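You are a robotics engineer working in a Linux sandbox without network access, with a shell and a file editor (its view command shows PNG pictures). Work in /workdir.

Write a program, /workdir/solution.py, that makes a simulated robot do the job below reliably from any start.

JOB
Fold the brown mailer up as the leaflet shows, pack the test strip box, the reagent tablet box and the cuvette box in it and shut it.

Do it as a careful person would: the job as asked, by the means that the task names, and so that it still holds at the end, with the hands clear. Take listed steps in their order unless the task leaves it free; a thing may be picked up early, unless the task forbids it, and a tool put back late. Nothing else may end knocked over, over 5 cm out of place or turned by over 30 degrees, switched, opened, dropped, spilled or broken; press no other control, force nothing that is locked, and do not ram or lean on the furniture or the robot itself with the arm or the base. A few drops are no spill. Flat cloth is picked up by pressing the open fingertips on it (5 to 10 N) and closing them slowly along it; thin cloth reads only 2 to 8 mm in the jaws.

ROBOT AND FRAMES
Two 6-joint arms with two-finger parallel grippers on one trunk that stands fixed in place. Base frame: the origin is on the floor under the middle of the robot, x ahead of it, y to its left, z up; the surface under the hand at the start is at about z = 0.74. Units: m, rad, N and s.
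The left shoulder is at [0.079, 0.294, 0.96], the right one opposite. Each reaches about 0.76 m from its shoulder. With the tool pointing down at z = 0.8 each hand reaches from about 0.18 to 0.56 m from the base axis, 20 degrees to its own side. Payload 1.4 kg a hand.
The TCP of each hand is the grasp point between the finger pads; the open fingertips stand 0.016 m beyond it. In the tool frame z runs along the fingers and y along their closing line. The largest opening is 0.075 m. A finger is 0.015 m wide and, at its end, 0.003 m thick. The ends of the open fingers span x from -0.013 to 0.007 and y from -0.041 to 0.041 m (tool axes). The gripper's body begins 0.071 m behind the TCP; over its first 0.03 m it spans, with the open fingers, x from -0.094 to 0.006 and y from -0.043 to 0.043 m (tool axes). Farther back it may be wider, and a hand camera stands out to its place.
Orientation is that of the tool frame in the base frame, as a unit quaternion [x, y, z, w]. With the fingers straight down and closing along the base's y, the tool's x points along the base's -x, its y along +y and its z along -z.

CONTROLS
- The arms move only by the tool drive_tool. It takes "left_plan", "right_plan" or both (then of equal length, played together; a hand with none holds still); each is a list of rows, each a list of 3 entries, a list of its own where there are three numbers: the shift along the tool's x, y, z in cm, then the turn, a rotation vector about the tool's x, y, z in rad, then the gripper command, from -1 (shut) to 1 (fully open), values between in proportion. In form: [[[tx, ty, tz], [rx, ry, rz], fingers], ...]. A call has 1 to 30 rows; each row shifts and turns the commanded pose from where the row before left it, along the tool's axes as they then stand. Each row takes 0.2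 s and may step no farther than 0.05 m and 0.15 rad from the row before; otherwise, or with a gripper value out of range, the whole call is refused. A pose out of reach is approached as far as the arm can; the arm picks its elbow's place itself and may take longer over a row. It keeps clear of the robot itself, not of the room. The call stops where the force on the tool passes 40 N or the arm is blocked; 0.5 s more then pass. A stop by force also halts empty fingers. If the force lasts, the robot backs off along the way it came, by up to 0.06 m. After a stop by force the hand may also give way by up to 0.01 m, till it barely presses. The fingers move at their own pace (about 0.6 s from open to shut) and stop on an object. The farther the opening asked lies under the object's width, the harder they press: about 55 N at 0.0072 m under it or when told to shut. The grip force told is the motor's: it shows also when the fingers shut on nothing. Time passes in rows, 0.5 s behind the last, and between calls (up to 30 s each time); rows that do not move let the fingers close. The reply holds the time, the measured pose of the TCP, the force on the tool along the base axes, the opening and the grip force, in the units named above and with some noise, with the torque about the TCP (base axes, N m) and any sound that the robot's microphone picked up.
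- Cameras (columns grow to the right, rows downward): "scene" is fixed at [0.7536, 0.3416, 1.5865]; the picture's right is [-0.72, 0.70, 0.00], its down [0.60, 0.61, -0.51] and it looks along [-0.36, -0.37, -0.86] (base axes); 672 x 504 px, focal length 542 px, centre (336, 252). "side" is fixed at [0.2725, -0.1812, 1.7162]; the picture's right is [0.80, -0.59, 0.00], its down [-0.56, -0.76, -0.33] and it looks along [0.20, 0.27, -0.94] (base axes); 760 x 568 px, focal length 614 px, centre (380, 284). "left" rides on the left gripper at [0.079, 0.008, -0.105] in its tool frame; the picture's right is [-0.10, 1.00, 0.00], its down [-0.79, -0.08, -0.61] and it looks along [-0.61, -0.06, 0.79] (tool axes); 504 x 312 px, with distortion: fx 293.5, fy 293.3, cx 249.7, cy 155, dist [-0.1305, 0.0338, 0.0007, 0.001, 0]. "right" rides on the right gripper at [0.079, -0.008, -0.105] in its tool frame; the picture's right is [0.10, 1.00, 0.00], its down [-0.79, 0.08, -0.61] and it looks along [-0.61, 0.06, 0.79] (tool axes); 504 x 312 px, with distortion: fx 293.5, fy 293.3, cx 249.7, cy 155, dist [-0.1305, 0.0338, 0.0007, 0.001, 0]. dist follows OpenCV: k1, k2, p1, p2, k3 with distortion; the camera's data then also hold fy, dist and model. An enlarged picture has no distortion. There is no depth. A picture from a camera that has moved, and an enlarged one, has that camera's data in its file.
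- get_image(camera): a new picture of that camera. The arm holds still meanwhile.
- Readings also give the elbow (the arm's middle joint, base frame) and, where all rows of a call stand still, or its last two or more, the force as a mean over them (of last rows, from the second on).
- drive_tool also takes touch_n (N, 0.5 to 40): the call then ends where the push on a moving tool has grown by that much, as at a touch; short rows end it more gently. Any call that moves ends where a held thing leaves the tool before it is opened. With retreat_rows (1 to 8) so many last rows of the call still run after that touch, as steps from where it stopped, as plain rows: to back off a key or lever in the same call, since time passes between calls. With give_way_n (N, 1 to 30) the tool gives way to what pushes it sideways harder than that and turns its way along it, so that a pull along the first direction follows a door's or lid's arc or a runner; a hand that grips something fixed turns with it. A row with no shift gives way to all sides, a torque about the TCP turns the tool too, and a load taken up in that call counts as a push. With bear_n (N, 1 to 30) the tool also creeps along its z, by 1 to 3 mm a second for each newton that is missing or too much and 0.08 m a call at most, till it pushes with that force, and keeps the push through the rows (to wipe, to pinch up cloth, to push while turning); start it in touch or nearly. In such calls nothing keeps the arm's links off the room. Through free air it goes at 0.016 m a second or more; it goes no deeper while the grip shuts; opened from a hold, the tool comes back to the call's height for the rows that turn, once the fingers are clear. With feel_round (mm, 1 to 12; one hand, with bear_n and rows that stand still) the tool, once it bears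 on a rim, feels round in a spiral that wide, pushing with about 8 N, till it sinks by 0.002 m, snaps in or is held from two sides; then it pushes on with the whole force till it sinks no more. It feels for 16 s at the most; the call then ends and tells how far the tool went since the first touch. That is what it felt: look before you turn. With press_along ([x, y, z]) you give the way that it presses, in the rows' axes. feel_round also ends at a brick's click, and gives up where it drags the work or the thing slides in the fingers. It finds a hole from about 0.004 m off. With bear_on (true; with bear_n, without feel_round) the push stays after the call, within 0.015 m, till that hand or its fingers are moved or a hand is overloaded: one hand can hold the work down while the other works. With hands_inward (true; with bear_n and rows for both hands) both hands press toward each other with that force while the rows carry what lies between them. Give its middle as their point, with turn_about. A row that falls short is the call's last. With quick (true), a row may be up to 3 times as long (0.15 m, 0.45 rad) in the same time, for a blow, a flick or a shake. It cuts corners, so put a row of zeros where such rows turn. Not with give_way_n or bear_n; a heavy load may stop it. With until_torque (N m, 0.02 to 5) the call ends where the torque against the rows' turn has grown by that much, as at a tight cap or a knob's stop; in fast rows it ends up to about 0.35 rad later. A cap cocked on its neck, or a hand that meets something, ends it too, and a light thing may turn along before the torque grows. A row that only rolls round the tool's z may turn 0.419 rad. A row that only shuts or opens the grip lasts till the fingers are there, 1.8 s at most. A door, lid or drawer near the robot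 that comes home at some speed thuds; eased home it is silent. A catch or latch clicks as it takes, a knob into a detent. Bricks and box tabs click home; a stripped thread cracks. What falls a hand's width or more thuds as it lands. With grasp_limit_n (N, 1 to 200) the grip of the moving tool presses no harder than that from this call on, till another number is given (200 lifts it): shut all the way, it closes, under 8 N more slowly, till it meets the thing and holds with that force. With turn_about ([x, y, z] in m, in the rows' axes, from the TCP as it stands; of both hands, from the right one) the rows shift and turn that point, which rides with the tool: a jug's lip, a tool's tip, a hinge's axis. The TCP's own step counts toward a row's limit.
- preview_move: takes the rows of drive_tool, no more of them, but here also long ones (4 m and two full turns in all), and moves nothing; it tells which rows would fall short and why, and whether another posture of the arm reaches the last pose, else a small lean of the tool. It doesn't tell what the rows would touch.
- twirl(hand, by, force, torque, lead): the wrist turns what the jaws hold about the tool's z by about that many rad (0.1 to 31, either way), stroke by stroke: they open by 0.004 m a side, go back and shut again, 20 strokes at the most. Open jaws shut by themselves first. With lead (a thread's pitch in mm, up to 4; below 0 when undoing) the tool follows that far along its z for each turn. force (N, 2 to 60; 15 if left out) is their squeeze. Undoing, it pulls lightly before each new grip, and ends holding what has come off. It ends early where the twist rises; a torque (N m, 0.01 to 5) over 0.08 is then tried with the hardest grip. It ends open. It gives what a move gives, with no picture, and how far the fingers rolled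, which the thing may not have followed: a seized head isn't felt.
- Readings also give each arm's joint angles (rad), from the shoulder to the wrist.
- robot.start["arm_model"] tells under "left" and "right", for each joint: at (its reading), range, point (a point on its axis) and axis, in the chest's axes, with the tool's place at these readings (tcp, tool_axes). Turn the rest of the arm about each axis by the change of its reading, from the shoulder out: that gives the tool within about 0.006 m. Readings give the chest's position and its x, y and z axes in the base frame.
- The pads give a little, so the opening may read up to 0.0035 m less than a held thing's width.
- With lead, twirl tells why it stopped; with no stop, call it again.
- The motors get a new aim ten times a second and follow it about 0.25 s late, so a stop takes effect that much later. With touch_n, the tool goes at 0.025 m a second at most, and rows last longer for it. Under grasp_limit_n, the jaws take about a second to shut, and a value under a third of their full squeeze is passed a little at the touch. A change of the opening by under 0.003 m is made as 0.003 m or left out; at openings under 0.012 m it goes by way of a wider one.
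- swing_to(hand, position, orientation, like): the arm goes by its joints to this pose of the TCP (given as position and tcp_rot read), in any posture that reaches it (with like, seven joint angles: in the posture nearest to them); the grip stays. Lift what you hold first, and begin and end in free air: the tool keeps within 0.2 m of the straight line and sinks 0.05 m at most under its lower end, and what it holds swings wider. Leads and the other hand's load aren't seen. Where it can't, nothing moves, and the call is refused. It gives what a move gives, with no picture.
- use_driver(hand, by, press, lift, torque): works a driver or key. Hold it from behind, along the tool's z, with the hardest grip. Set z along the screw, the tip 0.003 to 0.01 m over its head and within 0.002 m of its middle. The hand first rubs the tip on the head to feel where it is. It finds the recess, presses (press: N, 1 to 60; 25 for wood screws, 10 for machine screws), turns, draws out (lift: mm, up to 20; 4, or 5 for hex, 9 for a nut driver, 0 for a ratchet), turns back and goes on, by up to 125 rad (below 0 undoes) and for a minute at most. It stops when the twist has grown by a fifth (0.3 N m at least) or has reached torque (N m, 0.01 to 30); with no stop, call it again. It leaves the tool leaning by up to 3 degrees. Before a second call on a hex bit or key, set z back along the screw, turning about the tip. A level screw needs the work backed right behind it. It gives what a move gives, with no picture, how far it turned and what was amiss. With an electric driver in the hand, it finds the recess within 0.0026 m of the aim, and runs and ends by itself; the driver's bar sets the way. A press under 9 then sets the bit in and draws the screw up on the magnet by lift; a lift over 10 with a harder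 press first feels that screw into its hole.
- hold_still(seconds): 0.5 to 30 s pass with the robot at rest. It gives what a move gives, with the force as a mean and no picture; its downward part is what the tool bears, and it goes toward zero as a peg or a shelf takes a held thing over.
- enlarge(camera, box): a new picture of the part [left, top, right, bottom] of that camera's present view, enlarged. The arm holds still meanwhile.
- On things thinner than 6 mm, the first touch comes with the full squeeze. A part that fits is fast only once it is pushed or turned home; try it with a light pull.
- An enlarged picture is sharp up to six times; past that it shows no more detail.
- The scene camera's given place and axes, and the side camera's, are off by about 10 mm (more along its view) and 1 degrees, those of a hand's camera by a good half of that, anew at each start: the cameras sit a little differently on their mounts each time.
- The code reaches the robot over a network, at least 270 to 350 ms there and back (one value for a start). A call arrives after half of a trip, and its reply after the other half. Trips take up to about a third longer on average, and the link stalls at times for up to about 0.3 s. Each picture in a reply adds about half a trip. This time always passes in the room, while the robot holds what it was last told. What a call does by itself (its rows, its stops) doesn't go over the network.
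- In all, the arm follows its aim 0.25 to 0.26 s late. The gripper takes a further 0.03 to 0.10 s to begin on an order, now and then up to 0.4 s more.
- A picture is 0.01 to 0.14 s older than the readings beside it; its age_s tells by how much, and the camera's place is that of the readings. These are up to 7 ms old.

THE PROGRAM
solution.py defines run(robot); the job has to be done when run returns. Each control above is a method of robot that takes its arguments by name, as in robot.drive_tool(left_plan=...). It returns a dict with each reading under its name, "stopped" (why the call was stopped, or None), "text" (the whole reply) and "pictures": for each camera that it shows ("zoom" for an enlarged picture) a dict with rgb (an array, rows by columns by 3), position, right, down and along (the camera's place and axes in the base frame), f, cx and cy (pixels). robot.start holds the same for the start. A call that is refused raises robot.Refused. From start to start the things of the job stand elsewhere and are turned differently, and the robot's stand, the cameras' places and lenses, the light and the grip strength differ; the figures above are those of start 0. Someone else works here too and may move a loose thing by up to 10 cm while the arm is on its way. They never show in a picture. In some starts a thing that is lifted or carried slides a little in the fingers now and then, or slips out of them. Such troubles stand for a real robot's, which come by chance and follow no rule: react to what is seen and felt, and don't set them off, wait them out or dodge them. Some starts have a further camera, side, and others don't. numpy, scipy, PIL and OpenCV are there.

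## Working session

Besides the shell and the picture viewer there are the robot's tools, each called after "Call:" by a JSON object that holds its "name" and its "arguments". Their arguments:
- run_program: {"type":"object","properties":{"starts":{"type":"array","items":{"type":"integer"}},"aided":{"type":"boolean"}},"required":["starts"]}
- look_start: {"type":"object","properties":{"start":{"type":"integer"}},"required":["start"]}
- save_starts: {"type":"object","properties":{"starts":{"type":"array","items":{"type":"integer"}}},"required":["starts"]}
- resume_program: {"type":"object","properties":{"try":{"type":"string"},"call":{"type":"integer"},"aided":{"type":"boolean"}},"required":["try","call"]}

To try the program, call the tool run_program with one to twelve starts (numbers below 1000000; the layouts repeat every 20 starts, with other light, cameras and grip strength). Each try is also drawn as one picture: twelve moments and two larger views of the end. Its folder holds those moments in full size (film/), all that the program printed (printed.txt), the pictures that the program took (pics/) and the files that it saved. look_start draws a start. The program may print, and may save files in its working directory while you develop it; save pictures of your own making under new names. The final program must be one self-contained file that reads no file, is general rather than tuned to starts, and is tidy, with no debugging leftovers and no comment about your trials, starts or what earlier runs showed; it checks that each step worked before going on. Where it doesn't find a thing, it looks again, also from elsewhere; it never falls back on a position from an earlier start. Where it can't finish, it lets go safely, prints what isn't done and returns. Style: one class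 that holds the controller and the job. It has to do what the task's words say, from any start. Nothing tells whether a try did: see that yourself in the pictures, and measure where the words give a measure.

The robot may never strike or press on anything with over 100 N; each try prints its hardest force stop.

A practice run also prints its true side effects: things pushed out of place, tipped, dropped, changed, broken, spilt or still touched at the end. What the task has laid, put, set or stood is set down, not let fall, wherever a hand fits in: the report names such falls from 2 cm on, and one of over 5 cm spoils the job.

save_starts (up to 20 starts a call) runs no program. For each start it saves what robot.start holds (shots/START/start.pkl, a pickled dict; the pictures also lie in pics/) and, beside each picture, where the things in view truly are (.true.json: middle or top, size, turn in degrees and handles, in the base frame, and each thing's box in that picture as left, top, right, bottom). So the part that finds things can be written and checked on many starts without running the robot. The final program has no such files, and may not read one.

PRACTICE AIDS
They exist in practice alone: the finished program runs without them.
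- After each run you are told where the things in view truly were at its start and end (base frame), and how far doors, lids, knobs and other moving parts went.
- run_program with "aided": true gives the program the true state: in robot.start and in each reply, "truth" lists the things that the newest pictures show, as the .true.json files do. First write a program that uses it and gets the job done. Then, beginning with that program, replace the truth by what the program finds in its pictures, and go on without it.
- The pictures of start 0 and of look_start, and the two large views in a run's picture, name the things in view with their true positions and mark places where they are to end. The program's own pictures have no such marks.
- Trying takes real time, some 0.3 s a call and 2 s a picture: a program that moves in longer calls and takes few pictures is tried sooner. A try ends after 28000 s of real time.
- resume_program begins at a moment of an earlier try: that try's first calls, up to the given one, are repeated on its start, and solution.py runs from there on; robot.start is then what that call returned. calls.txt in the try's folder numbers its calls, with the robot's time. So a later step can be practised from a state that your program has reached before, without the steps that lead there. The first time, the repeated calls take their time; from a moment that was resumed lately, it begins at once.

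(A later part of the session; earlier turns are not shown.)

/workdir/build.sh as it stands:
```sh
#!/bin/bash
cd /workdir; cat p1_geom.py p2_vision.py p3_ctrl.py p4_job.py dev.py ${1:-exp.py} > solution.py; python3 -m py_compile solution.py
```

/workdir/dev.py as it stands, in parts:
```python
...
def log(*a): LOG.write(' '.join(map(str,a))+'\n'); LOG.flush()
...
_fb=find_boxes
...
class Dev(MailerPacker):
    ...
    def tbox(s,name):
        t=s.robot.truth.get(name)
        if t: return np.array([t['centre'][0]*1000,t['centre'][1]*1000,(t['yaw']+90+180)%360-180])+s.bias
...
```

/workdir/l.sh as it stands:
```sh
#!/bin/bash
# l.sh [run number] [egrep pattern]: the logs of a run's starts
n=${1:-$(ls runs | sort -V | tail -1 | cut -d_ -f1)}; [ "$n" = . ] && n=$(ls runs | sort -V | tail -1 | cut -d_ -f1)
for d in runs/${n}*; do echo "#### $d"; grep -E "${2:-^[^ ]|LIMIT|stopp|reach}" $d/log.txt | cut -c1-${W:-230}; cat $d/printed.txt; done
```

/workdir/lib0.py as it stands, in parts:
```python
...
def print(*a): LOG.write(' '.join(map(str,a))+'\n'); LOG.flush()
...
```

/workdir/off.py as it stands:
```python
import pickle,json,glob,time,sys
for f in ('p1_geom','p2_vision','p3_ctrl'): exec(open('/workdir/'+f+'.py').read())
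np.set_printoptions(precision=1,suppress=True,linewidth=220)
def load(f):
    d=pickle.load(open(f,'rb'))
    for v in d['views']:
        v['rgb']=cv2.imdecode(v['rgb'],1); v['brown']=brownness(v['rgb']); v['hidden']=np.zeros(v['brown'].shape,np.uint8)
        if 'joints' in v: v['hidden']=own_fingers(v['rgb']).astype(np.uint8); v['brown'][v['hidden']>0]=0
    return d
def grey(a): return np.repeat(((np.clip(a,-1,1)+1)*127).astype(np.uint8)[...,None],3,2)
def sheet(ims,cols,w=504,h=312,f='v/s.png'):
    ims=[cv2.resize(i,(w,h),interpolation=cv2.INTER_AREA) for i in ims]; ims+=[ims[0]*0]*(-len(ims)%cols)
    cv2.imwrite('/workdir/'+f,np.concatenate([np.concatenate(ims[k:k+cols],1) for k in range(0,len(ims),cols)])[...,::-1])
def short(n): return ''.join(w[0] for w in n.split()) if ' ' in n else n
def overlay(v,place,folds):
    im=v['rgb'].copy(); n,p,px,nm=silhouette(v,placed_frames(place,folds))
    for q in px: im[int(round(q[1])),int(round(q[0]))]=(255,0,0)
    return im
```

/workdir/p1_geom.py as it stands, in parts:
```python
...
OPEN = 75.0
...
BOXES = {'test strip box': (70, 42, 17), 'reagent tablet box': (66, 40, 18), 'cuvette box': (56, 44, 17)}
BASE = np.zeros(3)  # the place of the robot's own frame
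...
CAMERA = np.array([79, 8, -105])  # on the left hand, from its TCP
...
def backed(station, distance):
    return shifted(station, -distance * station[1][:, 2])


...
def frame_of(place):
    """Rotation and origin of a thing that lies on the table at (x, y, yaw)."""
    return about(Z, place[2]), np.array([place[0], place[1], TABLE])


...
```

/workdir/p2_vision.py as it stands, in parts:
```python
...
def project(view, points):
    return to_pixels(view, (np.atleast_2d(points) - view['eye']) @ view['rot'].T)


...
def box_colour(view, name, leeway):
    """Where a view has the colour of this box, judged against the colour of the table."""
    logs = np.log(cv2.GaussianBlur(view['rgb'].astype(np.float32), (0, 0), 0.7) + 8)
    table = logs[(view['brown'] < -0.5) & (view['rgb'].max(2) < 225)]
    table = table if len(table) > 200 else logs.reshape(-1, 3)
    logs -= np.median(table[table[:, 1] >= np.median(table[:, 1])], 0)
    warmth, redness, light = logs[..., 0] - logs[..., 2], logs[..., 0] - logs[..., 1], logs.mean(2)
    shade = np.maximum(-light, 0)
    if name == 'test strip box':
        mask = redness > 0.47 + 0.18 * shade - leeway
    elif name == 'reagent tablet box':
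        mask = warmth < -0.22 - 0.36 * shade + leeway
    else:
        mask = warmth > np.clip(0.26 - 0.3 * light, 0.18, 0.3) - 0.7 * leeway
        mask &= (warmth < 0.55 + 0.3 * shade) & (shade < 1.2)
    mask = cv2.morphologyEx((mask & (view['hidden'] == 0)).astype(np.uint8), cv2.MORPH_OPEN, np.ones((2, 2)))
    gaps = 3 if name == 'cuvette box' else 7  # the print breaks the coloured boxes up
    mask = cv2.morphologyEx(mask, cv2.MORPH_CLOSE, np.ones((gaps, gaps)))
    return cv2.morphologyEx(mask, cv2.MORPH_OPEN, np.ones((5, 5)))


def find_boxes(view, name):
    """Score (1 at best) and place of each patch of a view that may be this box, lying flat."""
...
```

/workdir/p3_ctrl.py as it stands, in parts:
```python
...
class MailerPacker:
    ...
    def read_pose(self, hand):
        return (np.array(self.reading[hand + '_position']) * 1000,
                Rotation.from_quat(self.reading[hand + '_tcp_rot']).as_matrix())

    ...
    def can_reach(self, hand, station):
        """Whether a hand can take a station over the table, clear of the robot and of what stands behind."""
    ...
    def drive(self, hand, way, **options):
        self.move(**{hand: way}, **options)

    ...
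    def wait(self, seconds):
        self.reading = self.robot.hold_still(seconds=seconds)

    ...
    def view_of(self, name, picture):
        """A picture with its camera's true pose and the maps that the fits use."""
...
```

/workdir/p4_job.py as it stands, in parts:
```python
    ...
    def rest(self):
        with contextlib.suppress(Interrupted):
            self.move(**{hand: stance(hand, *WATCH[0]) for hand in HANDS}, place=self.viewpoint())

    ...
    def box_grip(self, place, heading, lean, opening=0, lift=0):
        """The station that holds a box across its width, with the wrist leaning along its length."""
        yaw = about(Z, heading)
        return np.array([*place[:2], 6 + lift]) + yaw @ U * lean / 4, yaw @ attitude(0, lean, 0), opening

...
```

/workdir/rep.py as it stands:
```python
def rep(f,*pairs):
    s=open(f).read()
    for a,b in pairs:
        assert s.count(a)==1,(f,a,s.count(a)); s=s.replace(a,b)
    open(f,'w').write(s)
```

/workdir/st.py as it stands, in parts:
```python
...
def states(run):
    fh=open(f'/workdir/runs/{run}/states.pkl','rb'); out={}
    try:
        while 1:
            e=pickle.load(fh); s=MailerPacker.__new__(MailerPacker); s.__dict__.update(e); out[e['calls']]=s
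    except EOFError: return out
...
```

View /workdir/v/s.png

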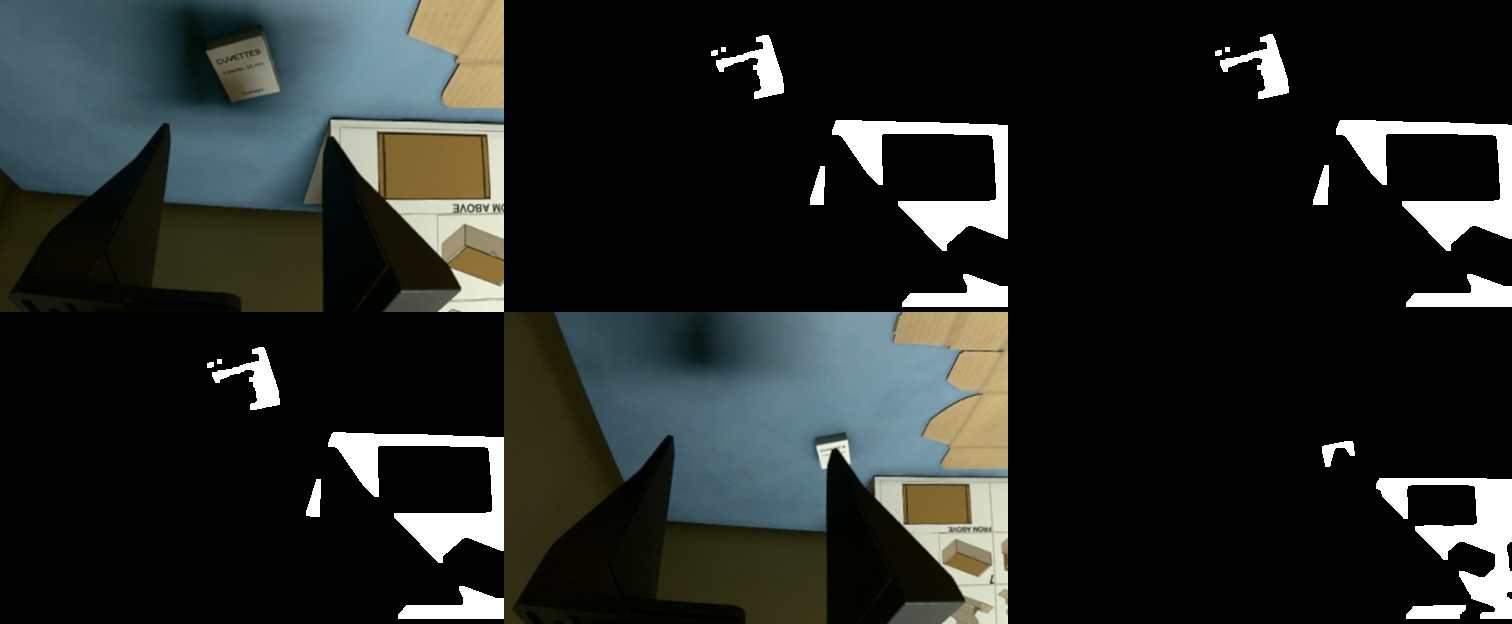

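```bash
cd /workdir && cat > t5.py <<'E'
from off import *
np.set_printoptions(precision=2,suppress=True,linewidth=220)
d=load('runs/076_start72/box_060_004.pkl'); view=d['views'][0]
logs = np.log(cv2.GaussianBlur(view['rgb'].astype(np.float32), (0, 0), 0.7) + 8)
table = logs[(view['brown'] < -0.5) & (view['rgb'].max(2) < 225)]
logs -= np.median(table[table[:, 1] >= np.median(table[:, 1])], 0)
w,r,l=logs[..., 0] - logs[..., 2], logs[..., 0] - logs[..., 1], logs.mean(2)
for y in (45,64,80,92):
    print(y); print(' rgb',[tuple(int(c) for c in view['rgb'][y,x]) for x in range(185,300,12)]); print(' w',w[y,185:300:12]); print(' l',l[y,185:300:12])
E
python3 t5.py; cat t2.py t4.py boxds.py | head -90
```

```text
45
 rgb [(6, 23, 22), (3, 14, 9), (21, 27, 16), (28, 32, 20), (104, 103, 84), (103, 101, 80), (107, 106, 87), (35, 52, 55), (54, 77, 84), (66, 90, 99)]
 w [-0.34 -0.06  0.57  0.6   0.58  0.61  0.57  0.04 -0.02  0.02]
 l [-1.58 -1.98 -1.4  -1.05 -0.11 -0.13 -0.07 -0.71 -0.39 -0.23]
64
 rgb [(8, 25, 25), (4, 18, 14), (4, 18, 19), (91, 89, 72), (105, 103, 82), (110, 109, 89), (92, 92, 77), (143, 146, 129), (52, 77, 84), (64, 88, 98)]
 w [-0.31 -0.23 -0.36  0.61  0.61  0.58  0.54  0.49 -0.04 -0.01]
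 l [-1.48 -1.83 -1.72 -0.27 -0.1  -0.06 -0.17  0.22 -0.4  -0.25]
80
 rgb [(11, 30, 31), (5, 21, 20), (6, 22, 21), (70, 68, 50), (81, 75, 51), (100, 98, 76), (127, 127, 108), (146, 147, 129), (53, 78, 87), (65, 91, 102)]
 w [-0.33 -0.36 -0.35  0.69  0.79  0.63  0.54  0.5  -0.05 -0.02]
 l [-1.33 -1.65 -1.61 -0.58 -0.42 -0.16  0.1   0.25 -0.39 -0.22]
92
 rgb [(13, 33, 36), (8, 25, 25), (8, 26, 26), (6, 21, 20), (70, 64, 36), (72, 69, 47), (113, 113, 95), (140, 144, 130), (61, 86, 94), (73, 101, 112)]
 w [-0.35 -0.32 -0.35 -0.32  0.94  0.75  0.55  0.44 -0.01 -0.01]
 l [-1.22 -1.49 -1.49 -1.66 -0.61 -0.47 -0.07  0.2  -0.29 -0.12]
exec(open('off.py').read())
def corners(name,p):
    l,w,h=BOXES[name]; rot,o=frame_of(p); return np.array([(u*l/2,v*w/2,h) for u,v in((1,1),(1,-1),(-1,-1),(-1,1))])@rot.T+o
def visible(v,name,p):
    q=project(v,corners(name,p)); H,W=v['rgb'].shape[:2]
    if not((q>3).all() and (q<[W-3,H-3]).all()): return False
    m=np.zeros((H,W),np.uint8); cv2.fillConvexPoly(m,q.astype(np.int32),1); return (v['hidden'][m>0].mean()<.05)
res=[]
for r in sorted(glob.glob(sys.argv[1])):
    for f in sorted(glob.glob(r+'/far_*'))[:8]+sorted(glob.glob(r+'/box_*')):
        d=load(f); t=d['truth'] if isinstance(d['truth'],dict) else {d['name']:d['truth']}; v=d['views'][0]
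        for name,p in t.items():
            if p is None: continue
            res.append((f,name,p,visible(v,name,p),[find_boxes(v,name,l) for l in (0,.1,-.1,.18,-.2)]))
pickle.dump(res,open(sys.argv[2],'wb'))
import pickle,numpy as np,sys
np.set_printoptions(precision=1,suppress=True,linewidth=220)
res=sum((pickle.load(open(f,'rb')) for f in sys.argv[1:]),[])
for name in ('test strip box','reagent tablet box','cuvette box'):
  for kind in ('box_','far_'):
    R=[r for r in res if r[1]==name and kind in r[0]]
    for sel in ([0],[0,1,2],[0,1,2,3,4]):
        hit=[];E=[];fp=[];bad=[]
        for f,_,t,vis,F in R:
            c=[x for k in sel for x in F[k]]
            fp+=[(round(s,2),f[9:-8],*p[:2].round()) for s,p in c if s>.7 and np.linalg.norm((p-t)[:2])>35 and (p[0]<575 or abs(p[1])>240)][:1]
            if not vis: continue
            s,p=max([(s,p) for s,p in c if np.linalg.norm((p-t)[:2])<35]+[(0,t)],key=lambda x:x[0]); hit.append(s)
            if s>.7: E.append(np.r_[np.linalg.norm((p-t)[:2]),abs(((p-t)[2]+90)%180-90)])
            if s<.8: bad.append(f[9:-8]+f':{s:.2f}')
        hit=np.array(hit); print(name[:6],kind,len(sel),len(hit),'>.7',(hit>.7).sum(),'>.8',(hit>.8).sum(),'err95',np.percentile(E,95,axis=0),'max',np.max(E,0),'fp',len(fp),*(bad[:5] if len(sel)==3 else []),*[' '.join(map(str,x)) for x in sorted(fp)[::-1][:3] if len(sel)==3])
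exec(open('off.py').read())
# dataset of crops round each box in search views / close looks
D=[]
for r in sorted(glob.glob('runs/06[1-7]_start*')):
    fs=sorted(glob.glob(r+'/far_*'))[:8]+sorted(glob.glob(r+'/scene_*'))+sorted(glob.glob(r+'/box_*'))[:6]
    for f in fs:
        d=load(f); t=d['truth'] if isinstance(d['truth'],dict) else {d['name']:d['truth']}
        D.append((f,d['views'][0],t))
def corners(name,p):
    l,w,h=BOXES[name]; rot,o=frame_of(p); return np.array([(u*l/2,v*w/2,h) for u,v in((1,1),(1,-1),(-1,-1),(-1,1))])@rot.T+o
def visible(v,name,p):
    q=project(v,corners(name,p)); H,W=v['rgb'].shape[:2]
    if not((q>3).all() and (q<[W-3,H-3]).all()): return False
    m=np.zeros((H,W),np.uint8); cv2.fillConvexPoly(m,q.astype(np.int32),1); return (v['hidden'][m>0].mean()<.05)
```

```bash
cd /workdir && cat > t2.py <<'E'
exec(open('off.py').read())
from multiprocessing import Pool
def corners(name,p):
    l,w,h=BOXES[name]; rot,o=frame_of(p); return np.array([(u*l/2,v*w/2,h) for u,v in((1,1),(1,-1),(-1,-1),(-1,1))])@rot.T+o
def visible(v,name,p):
    q=project(v,corners(name,p)); H,W=v['rgb'].shape[:2]
    if not((q>3).all() and (q<[W-3,H-3]).all()): return False
    m=np.zeros((H,W),np.uint8); cv2.fillConvexPoly(m,q.astype(np.int32),1); return (v['hidden'][m>0].mean()<.05)
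def one(f):
    d=load(f); t=d['truth'] if isinstance(d['truth'],dict) else {d['name']:d['truth']}; v=d['views'][0]
    return [(f,name,p,visible(v,name,p),find_boxes(v,name)) for name,p in t.items() if p is not None and sys.argv[2] in name]
cv2.setNumThreads(1)
fs=[f for r in sorted(glob.glob(sys.argv[1])) for f in sorted(glob.glob(r+'/far_*'))[:8]+sorted(glob.glob(r+'/box_*'))]
res=sum(Pool(4).map(one,fs),[])
for name in BOXES:
  for kind in ('box_','far_'):
    R=[r for r in res if r[1]==name and kind in r[0]]
    if not R: continue
    hit=[];E=[];fp=[];bad=[]
    for f,_,t,vis,c in R:
        fp+=[(round(s,2),f[5:-8],*p[:2].round()) for s,p in c if s>.7 and np.linalg.norm((p-t)[:2])>35 and (p[0]<575 or abs(p[1])>240)][:1]
        if not vis: continue
        s,p=max([(s,p) for s,p in c if np.linalg.norm((p-t)[:2])<35]+[(0,t)],key=lambda x:x[0]); hit.append(s)
        if s>.7: E.append(np.r_[np.linalg.norm((p-t)[:2]),abs(((p-t)[2]+90)%180-90)])
        if s<.8: bad.append(f[5:-8]+f':{s:.2f}')
    hit=np.array(hit); print(name[:6],kind,len(hit),'>.7',(hit>.7).sum(),'>.8',(hit>.8).sum(),'err95',np.percentile(E,95,axis=0),'max',np.max(E,0),'fp',len(fp),*bad[:6],'|',*[' '.join(map(str,x)) for x in sorted(fp)[::-1][:3]])
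E
nproc; time python3 t2.py 'runs/0[67]*' cuv
python3 - <<'E'
from rep import rep
rep('p2_vision.py',("mask &= (warmth < 0.55 + 0.3 * shade) & (shade < 1.2)","mask &= (warmth < 0.55 + 0.3 * shade + 2 * max(leeway, 0)) & (shade < 1.2)"))
E
python3 t2.py 'runs/0[67]*' cuv
```

```text
2
cuvett box_ 73 >.7 70 >.8 69 err95 [5.7 1.2] max [7.1 2.9] fp 0 076_start28/box_067:0.75 076_start72/box_060:0.00 076_start72/box_076:0.00 076_start72/box_092:0.00 |
cuvett far_ 96 >.7 94 >.8 94 err95 [7.7 8.4] max [10.9 87.5] fp 2 067_start24/far_042:0.00 076_start63/far_042:0.00 | 0.74 067_start24/far_042 663.0 -288.0 0.73 076_start65/far_042 785.0 303.0
cuvett box_ 73 >.7 73 >.8 73 err95 [5.7 1.9] max [7.1 2.9] fp 7 | 0.84 061_start2/box_071 519.0 -46.0 0.77 067_start24/box_049 412.0 163.0 0.76 061_start2/box_064 378.0 -124.0
cuvett far_ 96 >.7 93 >.8 93 err95 [7.5 7.8] max [ 8.7 11.7] fp 38 067_start24/far_042:0.68 067_start24/far_042:0.00 076_start63/far_042:0.00 | 0.89 067_start24/far_042 312.0 188.0 0.86 076_start72/far_042 412.0 105.0 0.86 076_start49/far_042 425.0 -123.0
real	0m20.007s
user	0m36.649s
sys	0m2.367s
```

```bash
cd /workdir && python3 - <<'E'
from rep import rep
rep('p2_vision.py',("mask &= (warmth < 0.55 + 0.3 * shade + 2 * max(leeway, 0)) & (shade < 1.2)","mask &= (warmth < 0.55 + (0.3 + leeway) * np.maximum(0.25 - light, 0)) & (shade < 1.2)"))
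E
python3 t2.py 'runs/0[67]*' cuv; python3 t2.py 'runs/0[67]*' 'st'; python3 t2.py 'runs/0[67]*' 'rea'
```

```text
cuvett box_ 73 >.7 73 >.8 73 err95 [5.7 1.2] max [7.1 3. ] fp 0 |
cuvett far_ 96 >.7 93 >.8 93 err95 [7.5 7.8] max [ 8.7 11.7] fp 7 067_start24/far_042:0.54 067_start24/far_042:0.00 076_start63/far_042:0.00 | 0.84 067_start24/far_042 491.0 -299.0 0.79 076_start63/far_042 156.0 -92.0 0.79 066_start2/far_042 590.0 -319.0
test s box_ 63 >.7 63 >.8 63 err95 [4.6 1.1] max [4.9 2. ] fp 0 |
test s far_ 81 >.7 78 >.8 77 err95 [6.  1.5] max [10.7  3. ] fp 2 064_start16/far_353:0.00 064_start16/far_353:0.00 064_start16/far_353:0.59 076_start72/far_042:0.75 | 0.81 076_start71/far_042 413.0 -269.0 0.72 067_start31/far_042 429.0 -265.0
reagen box_ 73 >.7 73 >.8 73 err95 [5.1 1.5] max [5.9 2.8] fp 1 | 0.81 076_start63/box_419 554.0 431.0
reagen far_ 97 >.7 97 >.8 97 err95 [4.9 2.8] max [9.1 4.9] fp 0 |
```

```bash
cd /workdir && grep -n -i -E 'stopp|force' runs/076_start61/log.txt | cut -c1-300; grep -E '^==' runs/076_start63/log.txt | cut -c1-60; grep -E -B3 -A3 '^X' runs/076_start28/log.txt runs/076_start64/log.txt -h | cut -c1-260
```

```text
== 0 find the mailer: call 0 t 0 real 0
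== 1 make room for folding688.6338283224768: call 28 t 35 re
== 2 prise the back wall up: call 61 t 95 real 256
== 3 lift the back wall: call 143 t 220 real 570
== 4 prise the front wall up: call 161 t 258 real 677
== 5 fold the front wall: call 189 t 300 real 793
== 6 fold the back wall: call 221 t 364 real 938
== 7 fold the left front ear in: call 241 t 410 real 1052
== 8 fold the right front ear in: call 260 t 451 real 1166
== 9 fold the left back ear in: call 279 t 491 real 1282
== 10 fold the right back ear in: call 298 t 534 real 1380
== 11 roll the left wall: call 317 t 576 real 1464
== 12 roll the right wall: call 360 t 650 real 1636
== 13 pack the test strip box: call 400 t 719 real 1780
== 14 pack the reagent tablet box: call 417 t 753 real 1822
== 15 pack the cuvette box: call 468 t 844 real 1934
== 16 fold the flap and the right wing: call 485 t 876 real 
== 17 fold the left wing: call 530 t 964 real 2192
== 18 shut the lid: call 583 t 1070 real 2404
== end: call 624 t 1145 real 2523
  #51 close_look:926 |l [550 326 121] e[ 0.2  1.7 -0.2] F[-5  1  0] g75.0 > 
B #52 rtb 0.97 [550.1 325.1  79. ] err [-1.6  1.7 -0.2]
  #55 pick_up:970 |l [548 324 103] e[-1.7 -0.7 96.8] F[-1  0  0] g64.0 > 
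X let_go Interrupted('a pose was out of reach')
  #56 let_go:756 |l [526 323 159] e[-19.3  -1.1 -11.4] F[1 0 0] g72.1 > 
  #57 let_go:756 |r [ 265 -132  173] e[-0.5 -0.5 -0.4] F[1 1 0] g75.0 > 
  #58 close_look:926 |l [551 325 121] e[ 0.6 -0.6  0.1] F[-3  0  0] g75.0 > 
--
  #378 pick_up:970 |l [535 438   7] e[-0.4  1.2  0.8] F[-1  0  1] g64.1 > 
  #379 pick_up:972 |l [534 437   6] e[-0.6  0.3  0.2] F[-3 -1  1] g39.6 > 
  #382 carry:979 |l [453 317  35] e[ 79.  306.8  26.4] F[0 0 1] g0.0 > 
X let_go Slipped('stopped in row 8 (left hand): the held thing left the tool; the commanded pose is now the measured one')
  #383 let_go:756 |l [406 344 118] e[-0.1  0.5 -1.2] F[ 0  0 -2] g0.0 > 
  #384 let_go:756 |r [ 332 -196  167] e[-0.4 -0.9 -0.6] F[3 0 0] g74.9 > 
  #385 survey:870 |l [-31 159 171] e[-1.4 -1.4  1. ] F[-2  1 -1] g74.4 |r [ -30 -161  170] e[-0.1 -1.3  0.2] F[2 0 1] g74.9 > 
```

```bash
cd /workdir && W=200 ./l.sh 076_start63 . | awk '/== 2/{f=1} /== 3/{f=0} /== 14/{f=1} /== 15/{f=0} /== 17/{f=1} /== 18/{f=0} f' | grep -v -E 'survey:|prise:1106|search:' | head -90; grep -i -n -E 'stop|force' runs/076_start61/calls.txt | head; head -c 600 runs/076_start61/calls.txt
```

```text
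== 2 prise the back wall up: call 61 t 95 real 256
  #62 drag:1070 |l [440 125  -1] e[ 6.4  5.4 -3. ] F[ 6  3 11] g0.0 |r [ 434 -121   -1] e[ 0.4 -1.2 -2.8] F[ 3  5 10] g0.0 > U=-13 V=-19 TH=5
  #63 drag:1072 |l [433 122  50] e[-0.9  1.8 -1.8] F[ 0  0 -2] g0.0 |r [ 434 -120   49] e[ 0.1  0.3 -2.9] F[ 0  1 -1] g0.0 > U=-15 V=-22
S #74 [362.5   9.2  -3.1] err [-0.2  0.6  0.1] 
  #75 drag:1070 |l [440 125  -1] e[ 5.6  5.5 -2.9] F[ 6  3 10] g0.0 |r [ 433 -124   -1] e[-1.2 -3.5 -2.8] F[ 1  3 11] g0.0 > U=-2 V=-3
  #76 drag:1072 |l [433 120  51] e[-0.5  0.2 -0.9] F[ 0  0 -2] g0.0 |r [ 433 -120   51] e[-0.6  0.2 -1. ] F[ 0  0 -2] g0.0 > 
S #87 [359.5   6.2  -1.8] err [-0.2  0.6  0.3] 
  #88 prise:1099 |l [ 84 104  13] e[ 0.2 -0.3  0.8] F[-4  2  0] g63.9 |r [-14 -95  46] e[ 0.5 -0.1  1.1] F[0 0 3] g0.0 > 
  #89 prise:1100 |r [-16 -74   0] e[-1.3 -4.  -2.5] F[ 1  0 12] g0.0 > 
  #90 prise:1101 |l [ 84 101  -6] e[ 0.  -2.7 -5.9] F[-3  1 22] g63.8 > 
  #91 prise:1102 |l [ 85 101  -5] e[ 1.  -2.8 -5.6] F[ 3 -2 22] g53.6 > 
  #103 prise:1108 |l [ 74 105  55] e[ 1.3  0.8 -1.8] F[ 1  0 -2] g58.0 > back=8
  #104 prise:1109 |r [-15 -94  45] e[ 0.2  0.6 -0.6] F[ 1  1 -1] g0.0 > floor=8
S #115 [359.5   6.2  -1.9] err [-1.1  0.5  0.3] back=8 floor=8
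  #116 prise:1099 |l [ 83 104  14] e[-0.5  0.3  2.1] F[0 0 1] g63.9 |r [-15 -96  45] e[ 0.2 -1.   0. ] F[-1 -1  2] g0.0 > 
  #117 prise:1100 |r [-16 -73   0] e[-1.  -2.6 -2.3] F[ 2  0 12] g0.0 > floor=0
  #118 prise:1101 |l [ 83 103  -6] e[-0.5 -1.2 -5.9] F[ 0  0 22] g63.8 > back=5
  #119 prise:1102 |l [ 85 103  -6] e[ 1.  -1.4 -6. ] F[-1  1 22] g55.9 > 
  #131 prise:1108 |l [ 72 104  56] e[-0.5  0.4 -1.3] F[ 4 -3 -1] g62.9 > lbe=-1 back=17
  #132 prise:1109 |r [-14 -94  44] e[ 0.7  0.9 -1.4] F[ 2  1 -2] g0.0 > 
S #143 [359.6   7.2  -2.2] err [-0.   0.6  0. ] back=17
== 14 pack the reagent tablet box: call 417 t 753 real 1822
B inside rtb 0.0 0.0 0.0 0.0 0.0 0.0 true [ 114.1  420.8 -179.9] 0
  #418 close_look:926 |l [533 431 124] e[3.6 0.2 2.6] F[-10  -2  -1] g75.0 > 
B #419 rtb 0.81 [553.6 430.9  -0.5] err [43.   3.3 -0.3]
  #420 pick_up:970 |l [547 432   9] e[1.6 0.7 2.6] F[-1 -1  2] g63.9 > 
  #421 pick_up:972 |l [546 431   6] e[ 0.2 -0.4  0.2] F[0 0 0] g0.0 > 
X let_go Interrupted('the reagent tablet box was missed')
  #422 let_go:756 |l [493 432  89] e[ 1.6  0.8 -0.9] F[ 3  1 -1] g0.0 > 
  #423 let_go:756 |r [ 350 -198  168] e[-0.5 -0.1 -0.3] F[ 1  0 -2] g75.0 > 
S #434 [394.6   7.9  -0.2] err [ 1.   1.2 -0.1] lfe=90 li=98 lt=81 lo=90 front=91 lbe=90 ri=98 back=89 rt=81 lw=7(10) ro=90 rfe=90 rbe=90 lid=2(5)
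B inside rtb 0.0 0.0 0.0 0.0 0.0 0.0 true [102.  487.2 112.1] 0
  #435 close_look:926 |l [555 430 120] e[ 1.2 -1.1 -0.7] F[-9 -1 -2] g75.0 > V=-1
B #436 rtb
B search {'tsb': (1, [array([393.5,  67. ,   0. ])]), 'rtb': (1, [array([505.1, 494.4, -68.5])]), 'cb': (1, [array([ 378.4, -428.9,    0.5])])}
  #451 close_look:926 |l [506 493 120] e[ 0.6 -1.1 -0.7] F[-6 -4 -1] g75.0 > 
B #452 rtb 0.95 [516.3 498.1 -68. ] err [17.6  3.5  0.2]
  #453 pick_up:970 |l [513 505   7] e[ 0.2 -0.4  1.4] F[0 1 1] g63.9 > 
  #454 pick_up:972 |l [514 506   7] e[ 1.1 -0.1  0.8] F[-3 -3  0] g39.4 > 
  #456 carry:979 |l [389   8  11] e[-1.3  0.1  1.7] F[-4  5  3] g39.4 > 
  #457 carry:986 |l [384   8  99] e[-1.6 -0.2  0.2] F[ 0  0 -1] g45.6 > 
S #468 [394.4   7.4  -0.3] err [ 0.8  0.8 -0.1] lfe=90 li=98 lt=81 lo=90 front=91 lbe=90 ri=98 back=89 rt=81 lw=7(10) ro=90 rfe=90 rbe=90 lid=2(5)
B inside rtb 0.99 1.08 0.99 1.13 0.51 0.89 true [  1.2   0.2 179.1] 0
== 17 fold the left wing: call 530 t 964 real 2192
  #531 front_wall_held:1202 |r [-55 -54  34] e[-1.4 -0.   0.6] F[-4 -2  2] g36.0 > 
  #532 front_wall_held:1203 |r [-54 -54  33] e[-0.7 -0.1 -0.2] F[-2 -1  1] g2.4 > 
  #533 front_wall_held:1206 |r [-58 -56  31] e[-2.6 -2.  -2.8] F[ 1 -1 12] g2.4 > floor=2
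S #539 [394.4   7.5  -1.4] err [-0.2 -1.1 -0.2] lfe=90 li=98 lt=81 lo=90 front=90(87) lbe=90 ri=98 back=90 rt=81 lw=7(10) ro=90 rfe=90 rbe=90 rw=89 lid=1(4) flap=58
  #540 fold_wing:1351 |l [ 69 128 111] e[-0.7  0.7 -0.5] F[ 6  0 -2] g0.0 > 
  #541 fold_wing:1352 |l [ 40  69 112] e[17.2  3.1  2.8] F[1 5 1] g0.0 > li=98 lw=27 lid=11 U=-3 TH=1
  #542 fold_wing:1353 |l [ 45  61 112] e[17.7  3.7  3.9] F[0 6 2] g0.0 > lw=29
  #543 wait > 
  #544 fold_wing:1355 |l [ 23 179 167] e[-0.6 -0.3 -0.4] F[-1  0  0] g0.0 > back=91 lw=15 rw=88 lid=4 U=-8 V=5 TH=3
  #545 front_wall_held:1210 |r [ -59 -101   98] e[0.  0.  0.3] F[ 0  1 -2] g30.4 > floor=0 U=-5 V=3
S #556 [389.7  11.2   0.3] err [ 0.   0.6 -0.5] lfe=90 li=98 lt=81 lo=90 front=90 lbe=90 ri=98 back=91 rt=81 lw=15 ro=90 rfe=90 rbe=90 rw=88 lid=3 flap=57
  #557 front_wall_held:1202 |r [-55 -55  34] e[-0.7 -0.9  0.5] F[-3 -2  1] g36.0 > 
  #558 front_wall_held:1203 |r [-55 -55  34] e[-0.5 -0.8  0.4] F[0 0 0] g2.4 > 
  #559 front_wall_held:1206 |r [-58 -56  31] e[-2.6 -1.8 -2.1] F[-1 -3 11] g2.4 > floor=2
S #565 [389.5   9.5   0.3] err [ 0.9 -2.2 -0.5] lfe=90 li=98 lt=81 lo=90 front=90 lbe=90 ri=98 back=91 rt=81 lw=15 ro=90 rfe=90 rbe=90 rw=88 lid=3 flap=57
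  #566 fold_wing:1351 |l [ 64 129 112] e[2.2 0.2 1. ] F[ 3  1 -1] g0.0 > V=2
  #567 fold_wing:1352 |l [ 22  65 111] e[ 4.7 -0.6  2.8] F[-1  2  0] g0.0 > front=88 lw=134 lid=-0 floor=0
  #568 fold_wing:1353 |l [ 29  59 111] e[5.5 0.2 3. ] F[-3  1 -1] g0.0 > lw=145
  #569 fold_wing:1353 |l [ 34  54 110] e[5.6 1.4 2.9] F[-3  2  0] g0.0 > lw=155
  #570 wait > 
  #571 fold_wing:1355 |l [ 19 180 166] e[ 0.1  0.7 -0.4] F[-4 -2  0] g0.0 > back=89 lw=91
  #572 front_wall_held:1210 |r [ -59 -100   97] e[-0.1  0.6 -0.8] F[ 0  1 -3] g30.4 > 
S #583 [389.5  11.3   0.2] err [0.8 0.7 0.4] lfe=90 li=98 lt=81 lo=90 front=89 lbe=90 ri=98 back=89 rt=81 lw=91 ro=90 rfe=90 rbe=90 rw=88 flap=57
1 2.2 s drive_tool
2 2.5 s get_image
3 3.0 s get_image
4 3.5 s get_image
5 6.0 s drive_tool
6 6.3 s get_image
7 6.9 s get_image
8 9.0 s drive_tool
9 9.3 s get_image
10 9.8 s get_image
11 11.8 s drive_tool
12 12.2 s get_image
13 12.7 s get_image
14 16.6 s drive_tool
15 16.9 s get_image
16 17.4 s get_image
17 22.3 s drive_tool
18 22.6 s get_image
19 23.0 s get_image
20 26.2 s drive_tool
21 26.5 s get_image
22 27.1 s get_image
23 32.0 s drive_tool
24 32.3 s get_image
25 32.8 s get_image
26 34.6 s drive_tool
27 35.0 s get_image
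28 35.5 s get_image
29 37.3 s drive_tool
30 40.9 s drive_tool
31 41.3 
```

```bash
cd /workdir && cat > t5.py <<'E'
from off import *
ims=[]
for f in sorted(glob.glob('runs/076_start63/box_4*'))[1:4]:
    d=load(f); v=d['views'][0]; im=v['rgb'].copy(); name=d['name']; print(f,d['truth'],v['mount'][1],v['joints'])
    l,w,h=BOXES[name]
    for p,c in [(d['truth'],(255,0,0))]+[(r[1],(0,255,0)) for r in find_boxes(v,name)]:
        rot,o=frame_of(p); q=project(v,np.array([(u*l/2,vv*w/2,h) for u,vv in((1,1),(1,-1),(-1,-1),(-1,1))])@rot.T+o); cv2.polylines(im,[q.astype(np.int32)],True,c)
    ims.append(im)
sheet(ims,3)
E
python3 t5.py; grep -h age runs/076_start63/pics/41[89]*.json runs/076_start63/pics/45[12]*.json
```

```text
runs/076_start63/box_419_006.pkl [ 510.6  427.6 -180.2] [  79.7    7.3 -102.9] [-0.2  1.   0.7  1.3  1.6 -1. ]
runs/076_start63/box_436_007.pkl [498.6 494.6 111.8] [  79.5    7.4 -105.5] [-0.2  0.9  0.9  1.2  1.6 -1.8]
runs/076_start63/box_452_008.pkl [498.6 494.6 111.8] [  79.4    8.  -105.2] [-0.3  0.9  0.8  1.3  1.6 -1.1]
{"position": [0.3397, 0.4288, 0.9775], "right": [0.1223, 0.9902, 0.0684], "down": [0.714, -0.1356, 0.6869], "along": [0.6893, -0.0352, -0.7236], "f": 293.5, "cx": 249.7, "cy": 155.0, "fy": 293.3, "dist": [-0.1305, 0.0338, 0.0007, 0.001, 0], "model": "radial", "age_s": 0.12}grep: runs/076_start63/pics/41[89]*.json: No such file or directory
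```

View /workdir/v/s.png

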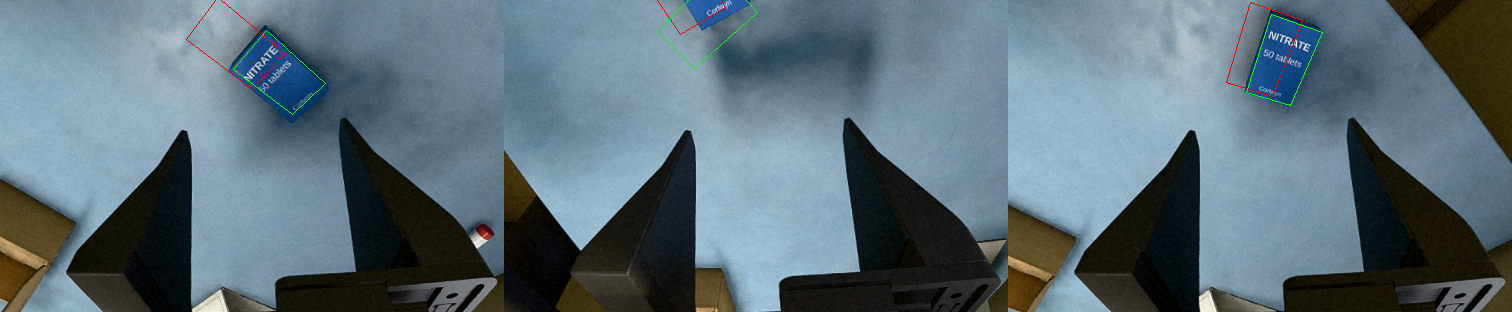

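```bash
cd /workdir && grep -E '^(B #|C )|close_look' runs/076_start63/log.txt | cut -c1-140; cat > t5.py <<'E'
from off import *
R=[]
for f in sorted(glob.glob('runs/07*/box_*')):
    d=load(f); v=d['views'][0]; name=d['name']; t=d['truth']
    c=[p for s,p in find_boxes(v,name) if s>.7]
    if t is None or not c: continue
    k=1 if v['mount'][1][1]>0 else -1
    R.append((np.linalg.norm((c[0]-t)[:2]),f[5:-8],(v['mount'][1]-CAMERA*[1,k,1]),v['joints'],c[0]-t))
R.sort(key=lambda r:-r[0])
for r in R[:14]+R[-5:]: print(f'{r[0]:.1f}',r[1],r[2],r[3],r[4][:2])
print(np.percentile([np.linalg.norm(r[2]) for r in R],[10,50,75,90,97]))
E
python3 t5.py
```

```text
C cost 2.4 shots 12 coarse [396.  36. -12.] -> [380.6  27.6  -9.2] bias [-11.4  -4.4  -0.2]
  #43 close_look:926 |l [424 411 121] e[ 1.3 -0.2  0.4] F[0 0 2] g75.0 > 
B #44 tsb 0.98 [420.7 411.4  -7. ] err [4.1 0.8 0.2]
  #45 close_look:926 |l [354 318 120] e[-0.6 -0.4 -1. ] F[ 0  0 -1] g75.0 > 
B #46 rtb 0.98 [352.2 319.1 -17.5] err [ 2.6  1.5 -0.3]
  #51 close_look:926 |l [533 432 117] e[18.2  3.8 -3.7] F[-9 -2 -3] g74.5 > 
B #52 rtb 0.91 [529.8 431.   -1. ] err [19.1  3.4 -0.8]
  #53 close_look:926 |r [ 456 -210  122] e[ 0.4 -0.   1.4] F[-3 -1 -1] g75.0 > 
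B #54 cb 0.98 [ 457.1 -210.3   64. ] err [-0.5  1.1 -0.8]
  #59 close_look:926 |r [ 379 -433  120] e[-0.9 -1.2 -0.9] F[ 0 -1 -1] g75.0 > 
B #60 cb 0.98 [ 380.6 -431.5    1. ] err [-1.   0.9  0.2]
  #401 close_look:926 |l [422 411 122] e[ 1.1 -0.6  0.5] F[-3 -1  0] g75.0 > back=89
B #402 tsb 0.98 [420.4 411.4  -7. ] err [3.8 0.8 0.2]
  #418 close_look:926 |l [533 431 124] e[3.6 0.2 2.6] F[-10  -2  -1] g75.0 > 
B #419 rtb 0.81 [553.6 430.9  -0.5] err [43.   3.3 -0.3]
  #435 close_look:926 |l [555 430 120] e[ 1.2 -1.1 -0.7] F[-9 -1 -2] g75.0 > V=-1
B #436 rtb
  #451 close_look:926 |l [506 493 120] e[ 0.6 -1.1 -0.7] F[-6 -4 -1] g75.0 > 
B #452 rtb 0.95 [516.3 498.1 -68. ] err [17.6  3.5  0.2]
  #469 close_look:926 |r [ 382 -433  121] e[ 1.3 -1.1  0.1] F[-4  2  0] g75.0 > 
B #470 cb 0.97 [ 380.8 -430.     1. ] err [-0.9  2.4  0.2] 0.54 [ 733.3 -155.8   36. ] err [351.6 276.5  35.2]
43.1 076_start63/box_419 [ 0.7 -0.7  2.1] [-0.2  1.   0.7  1.3  1.6 -1. ] [43.   3.3]
37.6 070_start10/box_068 [-0.3 -2.3  5. ] [ 0.2  1.1  0.5  1.4  1.5 -1.3] [33. 18.]
19.4 076_start63/box_052 [-0.8  0.5 -0.8] [-0.3  1.   0.7  1.3  1.6 -0.3] [19.1  3.4]
18.0 076_start63/box_452 [ 0.4 -0.  -0.2] [-0.3  0.9  0.8  1.3  1.6 -1.1] [17.6  3.5]
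15.7 076_start60/box_066 [ 1.5 -0.   0.9] [-0.   0.7  1.3  1.1  1.6  0. ] [15.5  2.2]
7.6 074_start46/box_044 [ 0.8 -0.1  0.2] [-0.3  0.5  1.6  1.   1.6 -0.2] [ 7.5 -1.4]
7.1 076_start60/box_078 [ 0.7 -0.   0.7] [-0.3  0.5  1.6  1.   1.6 -0.3] [7.  1.1]
6.8 076_start60/box_427 [ 0.7 -0.3  0.3] [-0.3  0.5  1.6  1.   1.6 -0.3] [6.7 1.3]
6.0 076_start60/box_072 [ 0.8 -0.2  0.4] [-0.1  0.6  1.5  1.1  1.6 -0.1] [5.7 2. ]
5.9 074_start50/box_052 [ 0.4 -0.   0.2] [-0.2  0.9  0.9  1.4  1.6 -1. ] [ 5.9 -0.9]
5.9 076_start71/box_066 [0.1 0.8 0.6] [-0.4  0.5  1.7  1.   1.6 -0.4] [5.8 0.8]
5.7 074_start46/box_380 [ 0.3 -0.4 -0.1] [-0.3  0.5  1.7  1.   1.6 -0.3] [ 5.5 -1.7]
5.6 076_start71/box_058 [ 0.2 -0.1 -0.1] [-0.3  1.1  0.7  1.4  1.5 -0.2] [-5.5  0.7]
5.6 076_start60/box_060 [0.7 0.  0.4] [-0.   0.7  1.3  1.1  1.6  0. ] [4.2 3.6]
0.7 074_start39/box_064 [-0.4  0.1  0.4] [-0.3  0.4  1.8  1.   1.5 -0.3] [-0.5 -0.5]
0.6 074_start39/box_429 [-0.6 -0.2  0.4] [-0.3  0.4  1.8  1.   1.5 -0.3] [-0.6 -0.2]
0.5 074_start46/box_425 [0.3 0.4 0.4] [-0.4  0.5  1.6  1.   1.5 -0.3] [-0.5 -0.1]
0.3 076_start61/box_365 [ 0.7 -0.2  0.3] [-0.2  1.1  0.7  1.4  1.6 -1. ] [-0.2  0.2]
0.3 076_start64/box_360 [ 0.2 -0.4 -0.4] [-0.3  0.5  1.6  1.   1.6 -0.3] [-0.   0.3]
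[0.3 0.6 0.8 1.  1.6]
```

```bash
cd /workdir && cat st.py; python3 - <<'E'
import pickle
fh=open('runs/076_start63/states.pkl','rb')
try:
    while 1:
        e=pickle.load(fh)
        if e['calls'] in (51,418,435,451):
            print(e['calls'],[l for l in e['reading']['text'].split('\n') if not l.startswith(('right_','chest'))], e['aim']['left'][0])
except EOFError: pass
E
sed -n '48,53p;416,421p;433,437p;449,453p' runs/076_start63/calls.txt | tr '\n' ';'
```

```text
import pickle
for f in ('p1_geom','p2_vision'): exec(open('/workdir/'+f+'.py').read())
exec(open('/workdir/p3_ctrl.py').read()+open('/workdir/p4_job.py').read())
np.set_printoptions(precision=1,suppress=True,linewidth=220)
def states(run):
    fh=open(f'/workdir/runs/{run}/states.pkl','rb'); out={}
    try:
        while 1:
            e=pickle.load(fh); s=MailerPacker.__new__(MailerPacker); s.__dict__.update(e); out[e['calls']]=s
    except EOFError: return out
def tpos(s,name):
    rot,o=frame_of(s.place); return rot.T@(np.array(s.truth[name]['centre'])*1000+[*s.bias[:2],0]-o)
51 ['time: 74.0', 'left_position: [0.5399, 0.4447, 0.8801]', 'left_tcp_rot: [0.014, 0.995, 0.037, 0.088]', 'left_wrist_force: [-9.2, -2.1, -2.7]', 'left_wrist_torque: [0.11, -0.49, -0.02]', 'left_finger_gap: 0.0745', 'left_grasp_force: 0.1', 'left_joint angles: [-0.26, 1.031, 0.0, 0.667, 1.255, 1.593, -0.291]', 'left_elbow: [0.2981, 0.3632, 1.0949]', "left joints allow a turn about the tool's z of: [1.745, -2.443]", "right joints allow a turn about the tool's z of: [1.396, -2.793]"] [522.44706917 441.26358863 881.72964661]
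418 ['time: 756.2', 'left_position: [0.542, 0.4422, 0.8879]', 'left_tcp_rot: [0.392, 0.917, 0.048, 0.052]', 'left_wrist_force: [-10.1, -1.7, -1.1]', 'left_wrist_torque: [0.0, -0.02, -0.01]', 'left_finger_gap: 0.075', 'left_grasp_force: 0.1', 'left_joint angles: [-0.206, 0.981, 0.0, 0.745, 1.276, 1.59, -1.016]', 'left_elbow: [0.294, 0.349, 1.1071]', "left joints allow a turn about the tool's z of: [1.047, -0.524]", "right joints allow a turn about the tool's z of: [2.618, -1.571]"] [538.73759526 441.95459024 884.70464618]
435 ['time: 788.1', 'left_position: [0.5643, 0.4393, 0.8881]', 'left_tcp_rot: [0.714, 0.697, 0.056, 0.027]', 'left_wrist_force: [-8.8, -0.7, -1.5]', 'left_wrist_torque: [0.01, -0.01, 0.01]', 'left_finger_gap: 0.075', 'left_grasp_force: 0.0', 'left_joint angles: [-0.182, 0.922, 0.0, 0.867, 1.229, 1.588, -1.777]', 'left_elbow: [0.2871, 0.3421, 1.1191]', "left joints allow a turn about the tool's z of: [0.175, -0.524]", "right joints allow a turn about the tool's z of: [2.618, -1.571]"] [563.10298631 440.38915529 888.6543637 ]
451 ['time: 812.8', 'left_position: [0.5129, 0.5078, 0.8841]', 'left_tcp_rot: [0.391, 0.918, 0.047, 0.037]', 'left_wrist_force: [-6.1, -3.5, -1.0]', 'left_wrist_torque: [-0.01, -0.03, 0.01]', 'left_finger_gap: 0.075', 'left_grasp_force: 0.1', 'left_joint angles: [-0.344, 0.944, 0.0, 0.831, 1.248, 1.59, -1.152]', 'left_elbow: [0.2798, 0.3791, 1.1151]', "left joints allow a turn about the tool's z of: [0.873, -0.698]", "right joints allow a turn about the tool's z of: [1.745, -2.443]"] [512.25907219 508.79398067 884.83164847]
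48 66.5 s drive_tool;49 70.0 s drive_tool;50 72.7 s drive_tool;51 74.0 s drive_tool;52 74.3 s get_image;53 76.4 s drive_tool;416 751.9 s swing_to;417 753.0 s swing_to;418 756.2 s drive_tool;419 756.6 s get_image;420 759.9 s drive_tool;421 766.0 s drive_tool;433 784.1 s swing_to;434 785.1 s swing_to;435 788.1 s drive_tool;436 788.5 s get_image;437 792.0 s drive_tool;449 806.5 s get_image;450 808.7 s drive_tool;451 812.8 s drive_tool;452 813.2 s get_image;453 816.1 s drive_tool;
```

```bash
cd /workdir && grep -E '#(4[6-9]|5[0-2]) ' runs/076_start63/log.txt | cut -c1-160; cat > exp.py <<'E'
def run(robot):
    s=Dev(robot,('076_start63',50)); name='reagent tablet box'; hand='left'
    place=s.boxes[name]
    def probe(n):
        for k in range(n):
            r=s.robot.get_image(camera=hand); pic=r['pictures'][hand]
            v=s.view_of(hand,pic); c=_fb(v,name)
            log('  P',[k for k in r if k not in('pictures',)][:3] if k==0 else '',r.get('time'),pic.get('age_s'),v['mount'][1]-CAMERA,(c[0][1]-s.tbox(name))[:2] if c else None, s.read_pose(hand)[0]-s.aim[hand][0])
            if k%2: s.wait(0.5+0.04*k)
    for lean,heading,back in ((0,0,115),(-17,0,115),(0,-45,115),(-33,0,115)):
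        st=backed(s.box_grip(place,heading,lean,OPEN),back)
        log('station',lean,heading,s.can_reach(hand,st))
        s.drive(hand,[st]*2,place=BASE); log(s.reading['left_joint angles'])
        probe(8)
        s.rest()
E
./build.sh
```

```text
B #46 rtb 0.98 [352.2 319.1 -17.5] err [ 2.6  1.5 -0.3]
  #47 pick_up:970 |l [352 319   7] e[-0.1  0.1  1. ] F[-1  0  2] g63.9 > 
  #48 pick_up:972 |l [352 319   6] e[0.2 0.2 0.1] F[ 1  0 -1] g39.4 > 
  #49 carry:979 |l [515 429   6] e[-5.1 -1.5  0.2] F[-7 -3  1] g39.4 > 
  #50 carry:986 |l [517 429  94] e[ 1.9 -0.8 -1.5] F[-5 -2 -2] g45.6 > 
  #51 close_look:926 |l [533 432 117] e[18.2  3.8 -3.7] F[-9 -2 -3] g74.5 > 
B #52 rtb 0.91 [529.8 431.   -1. ] err [19.1  3.4 -0.8]
```

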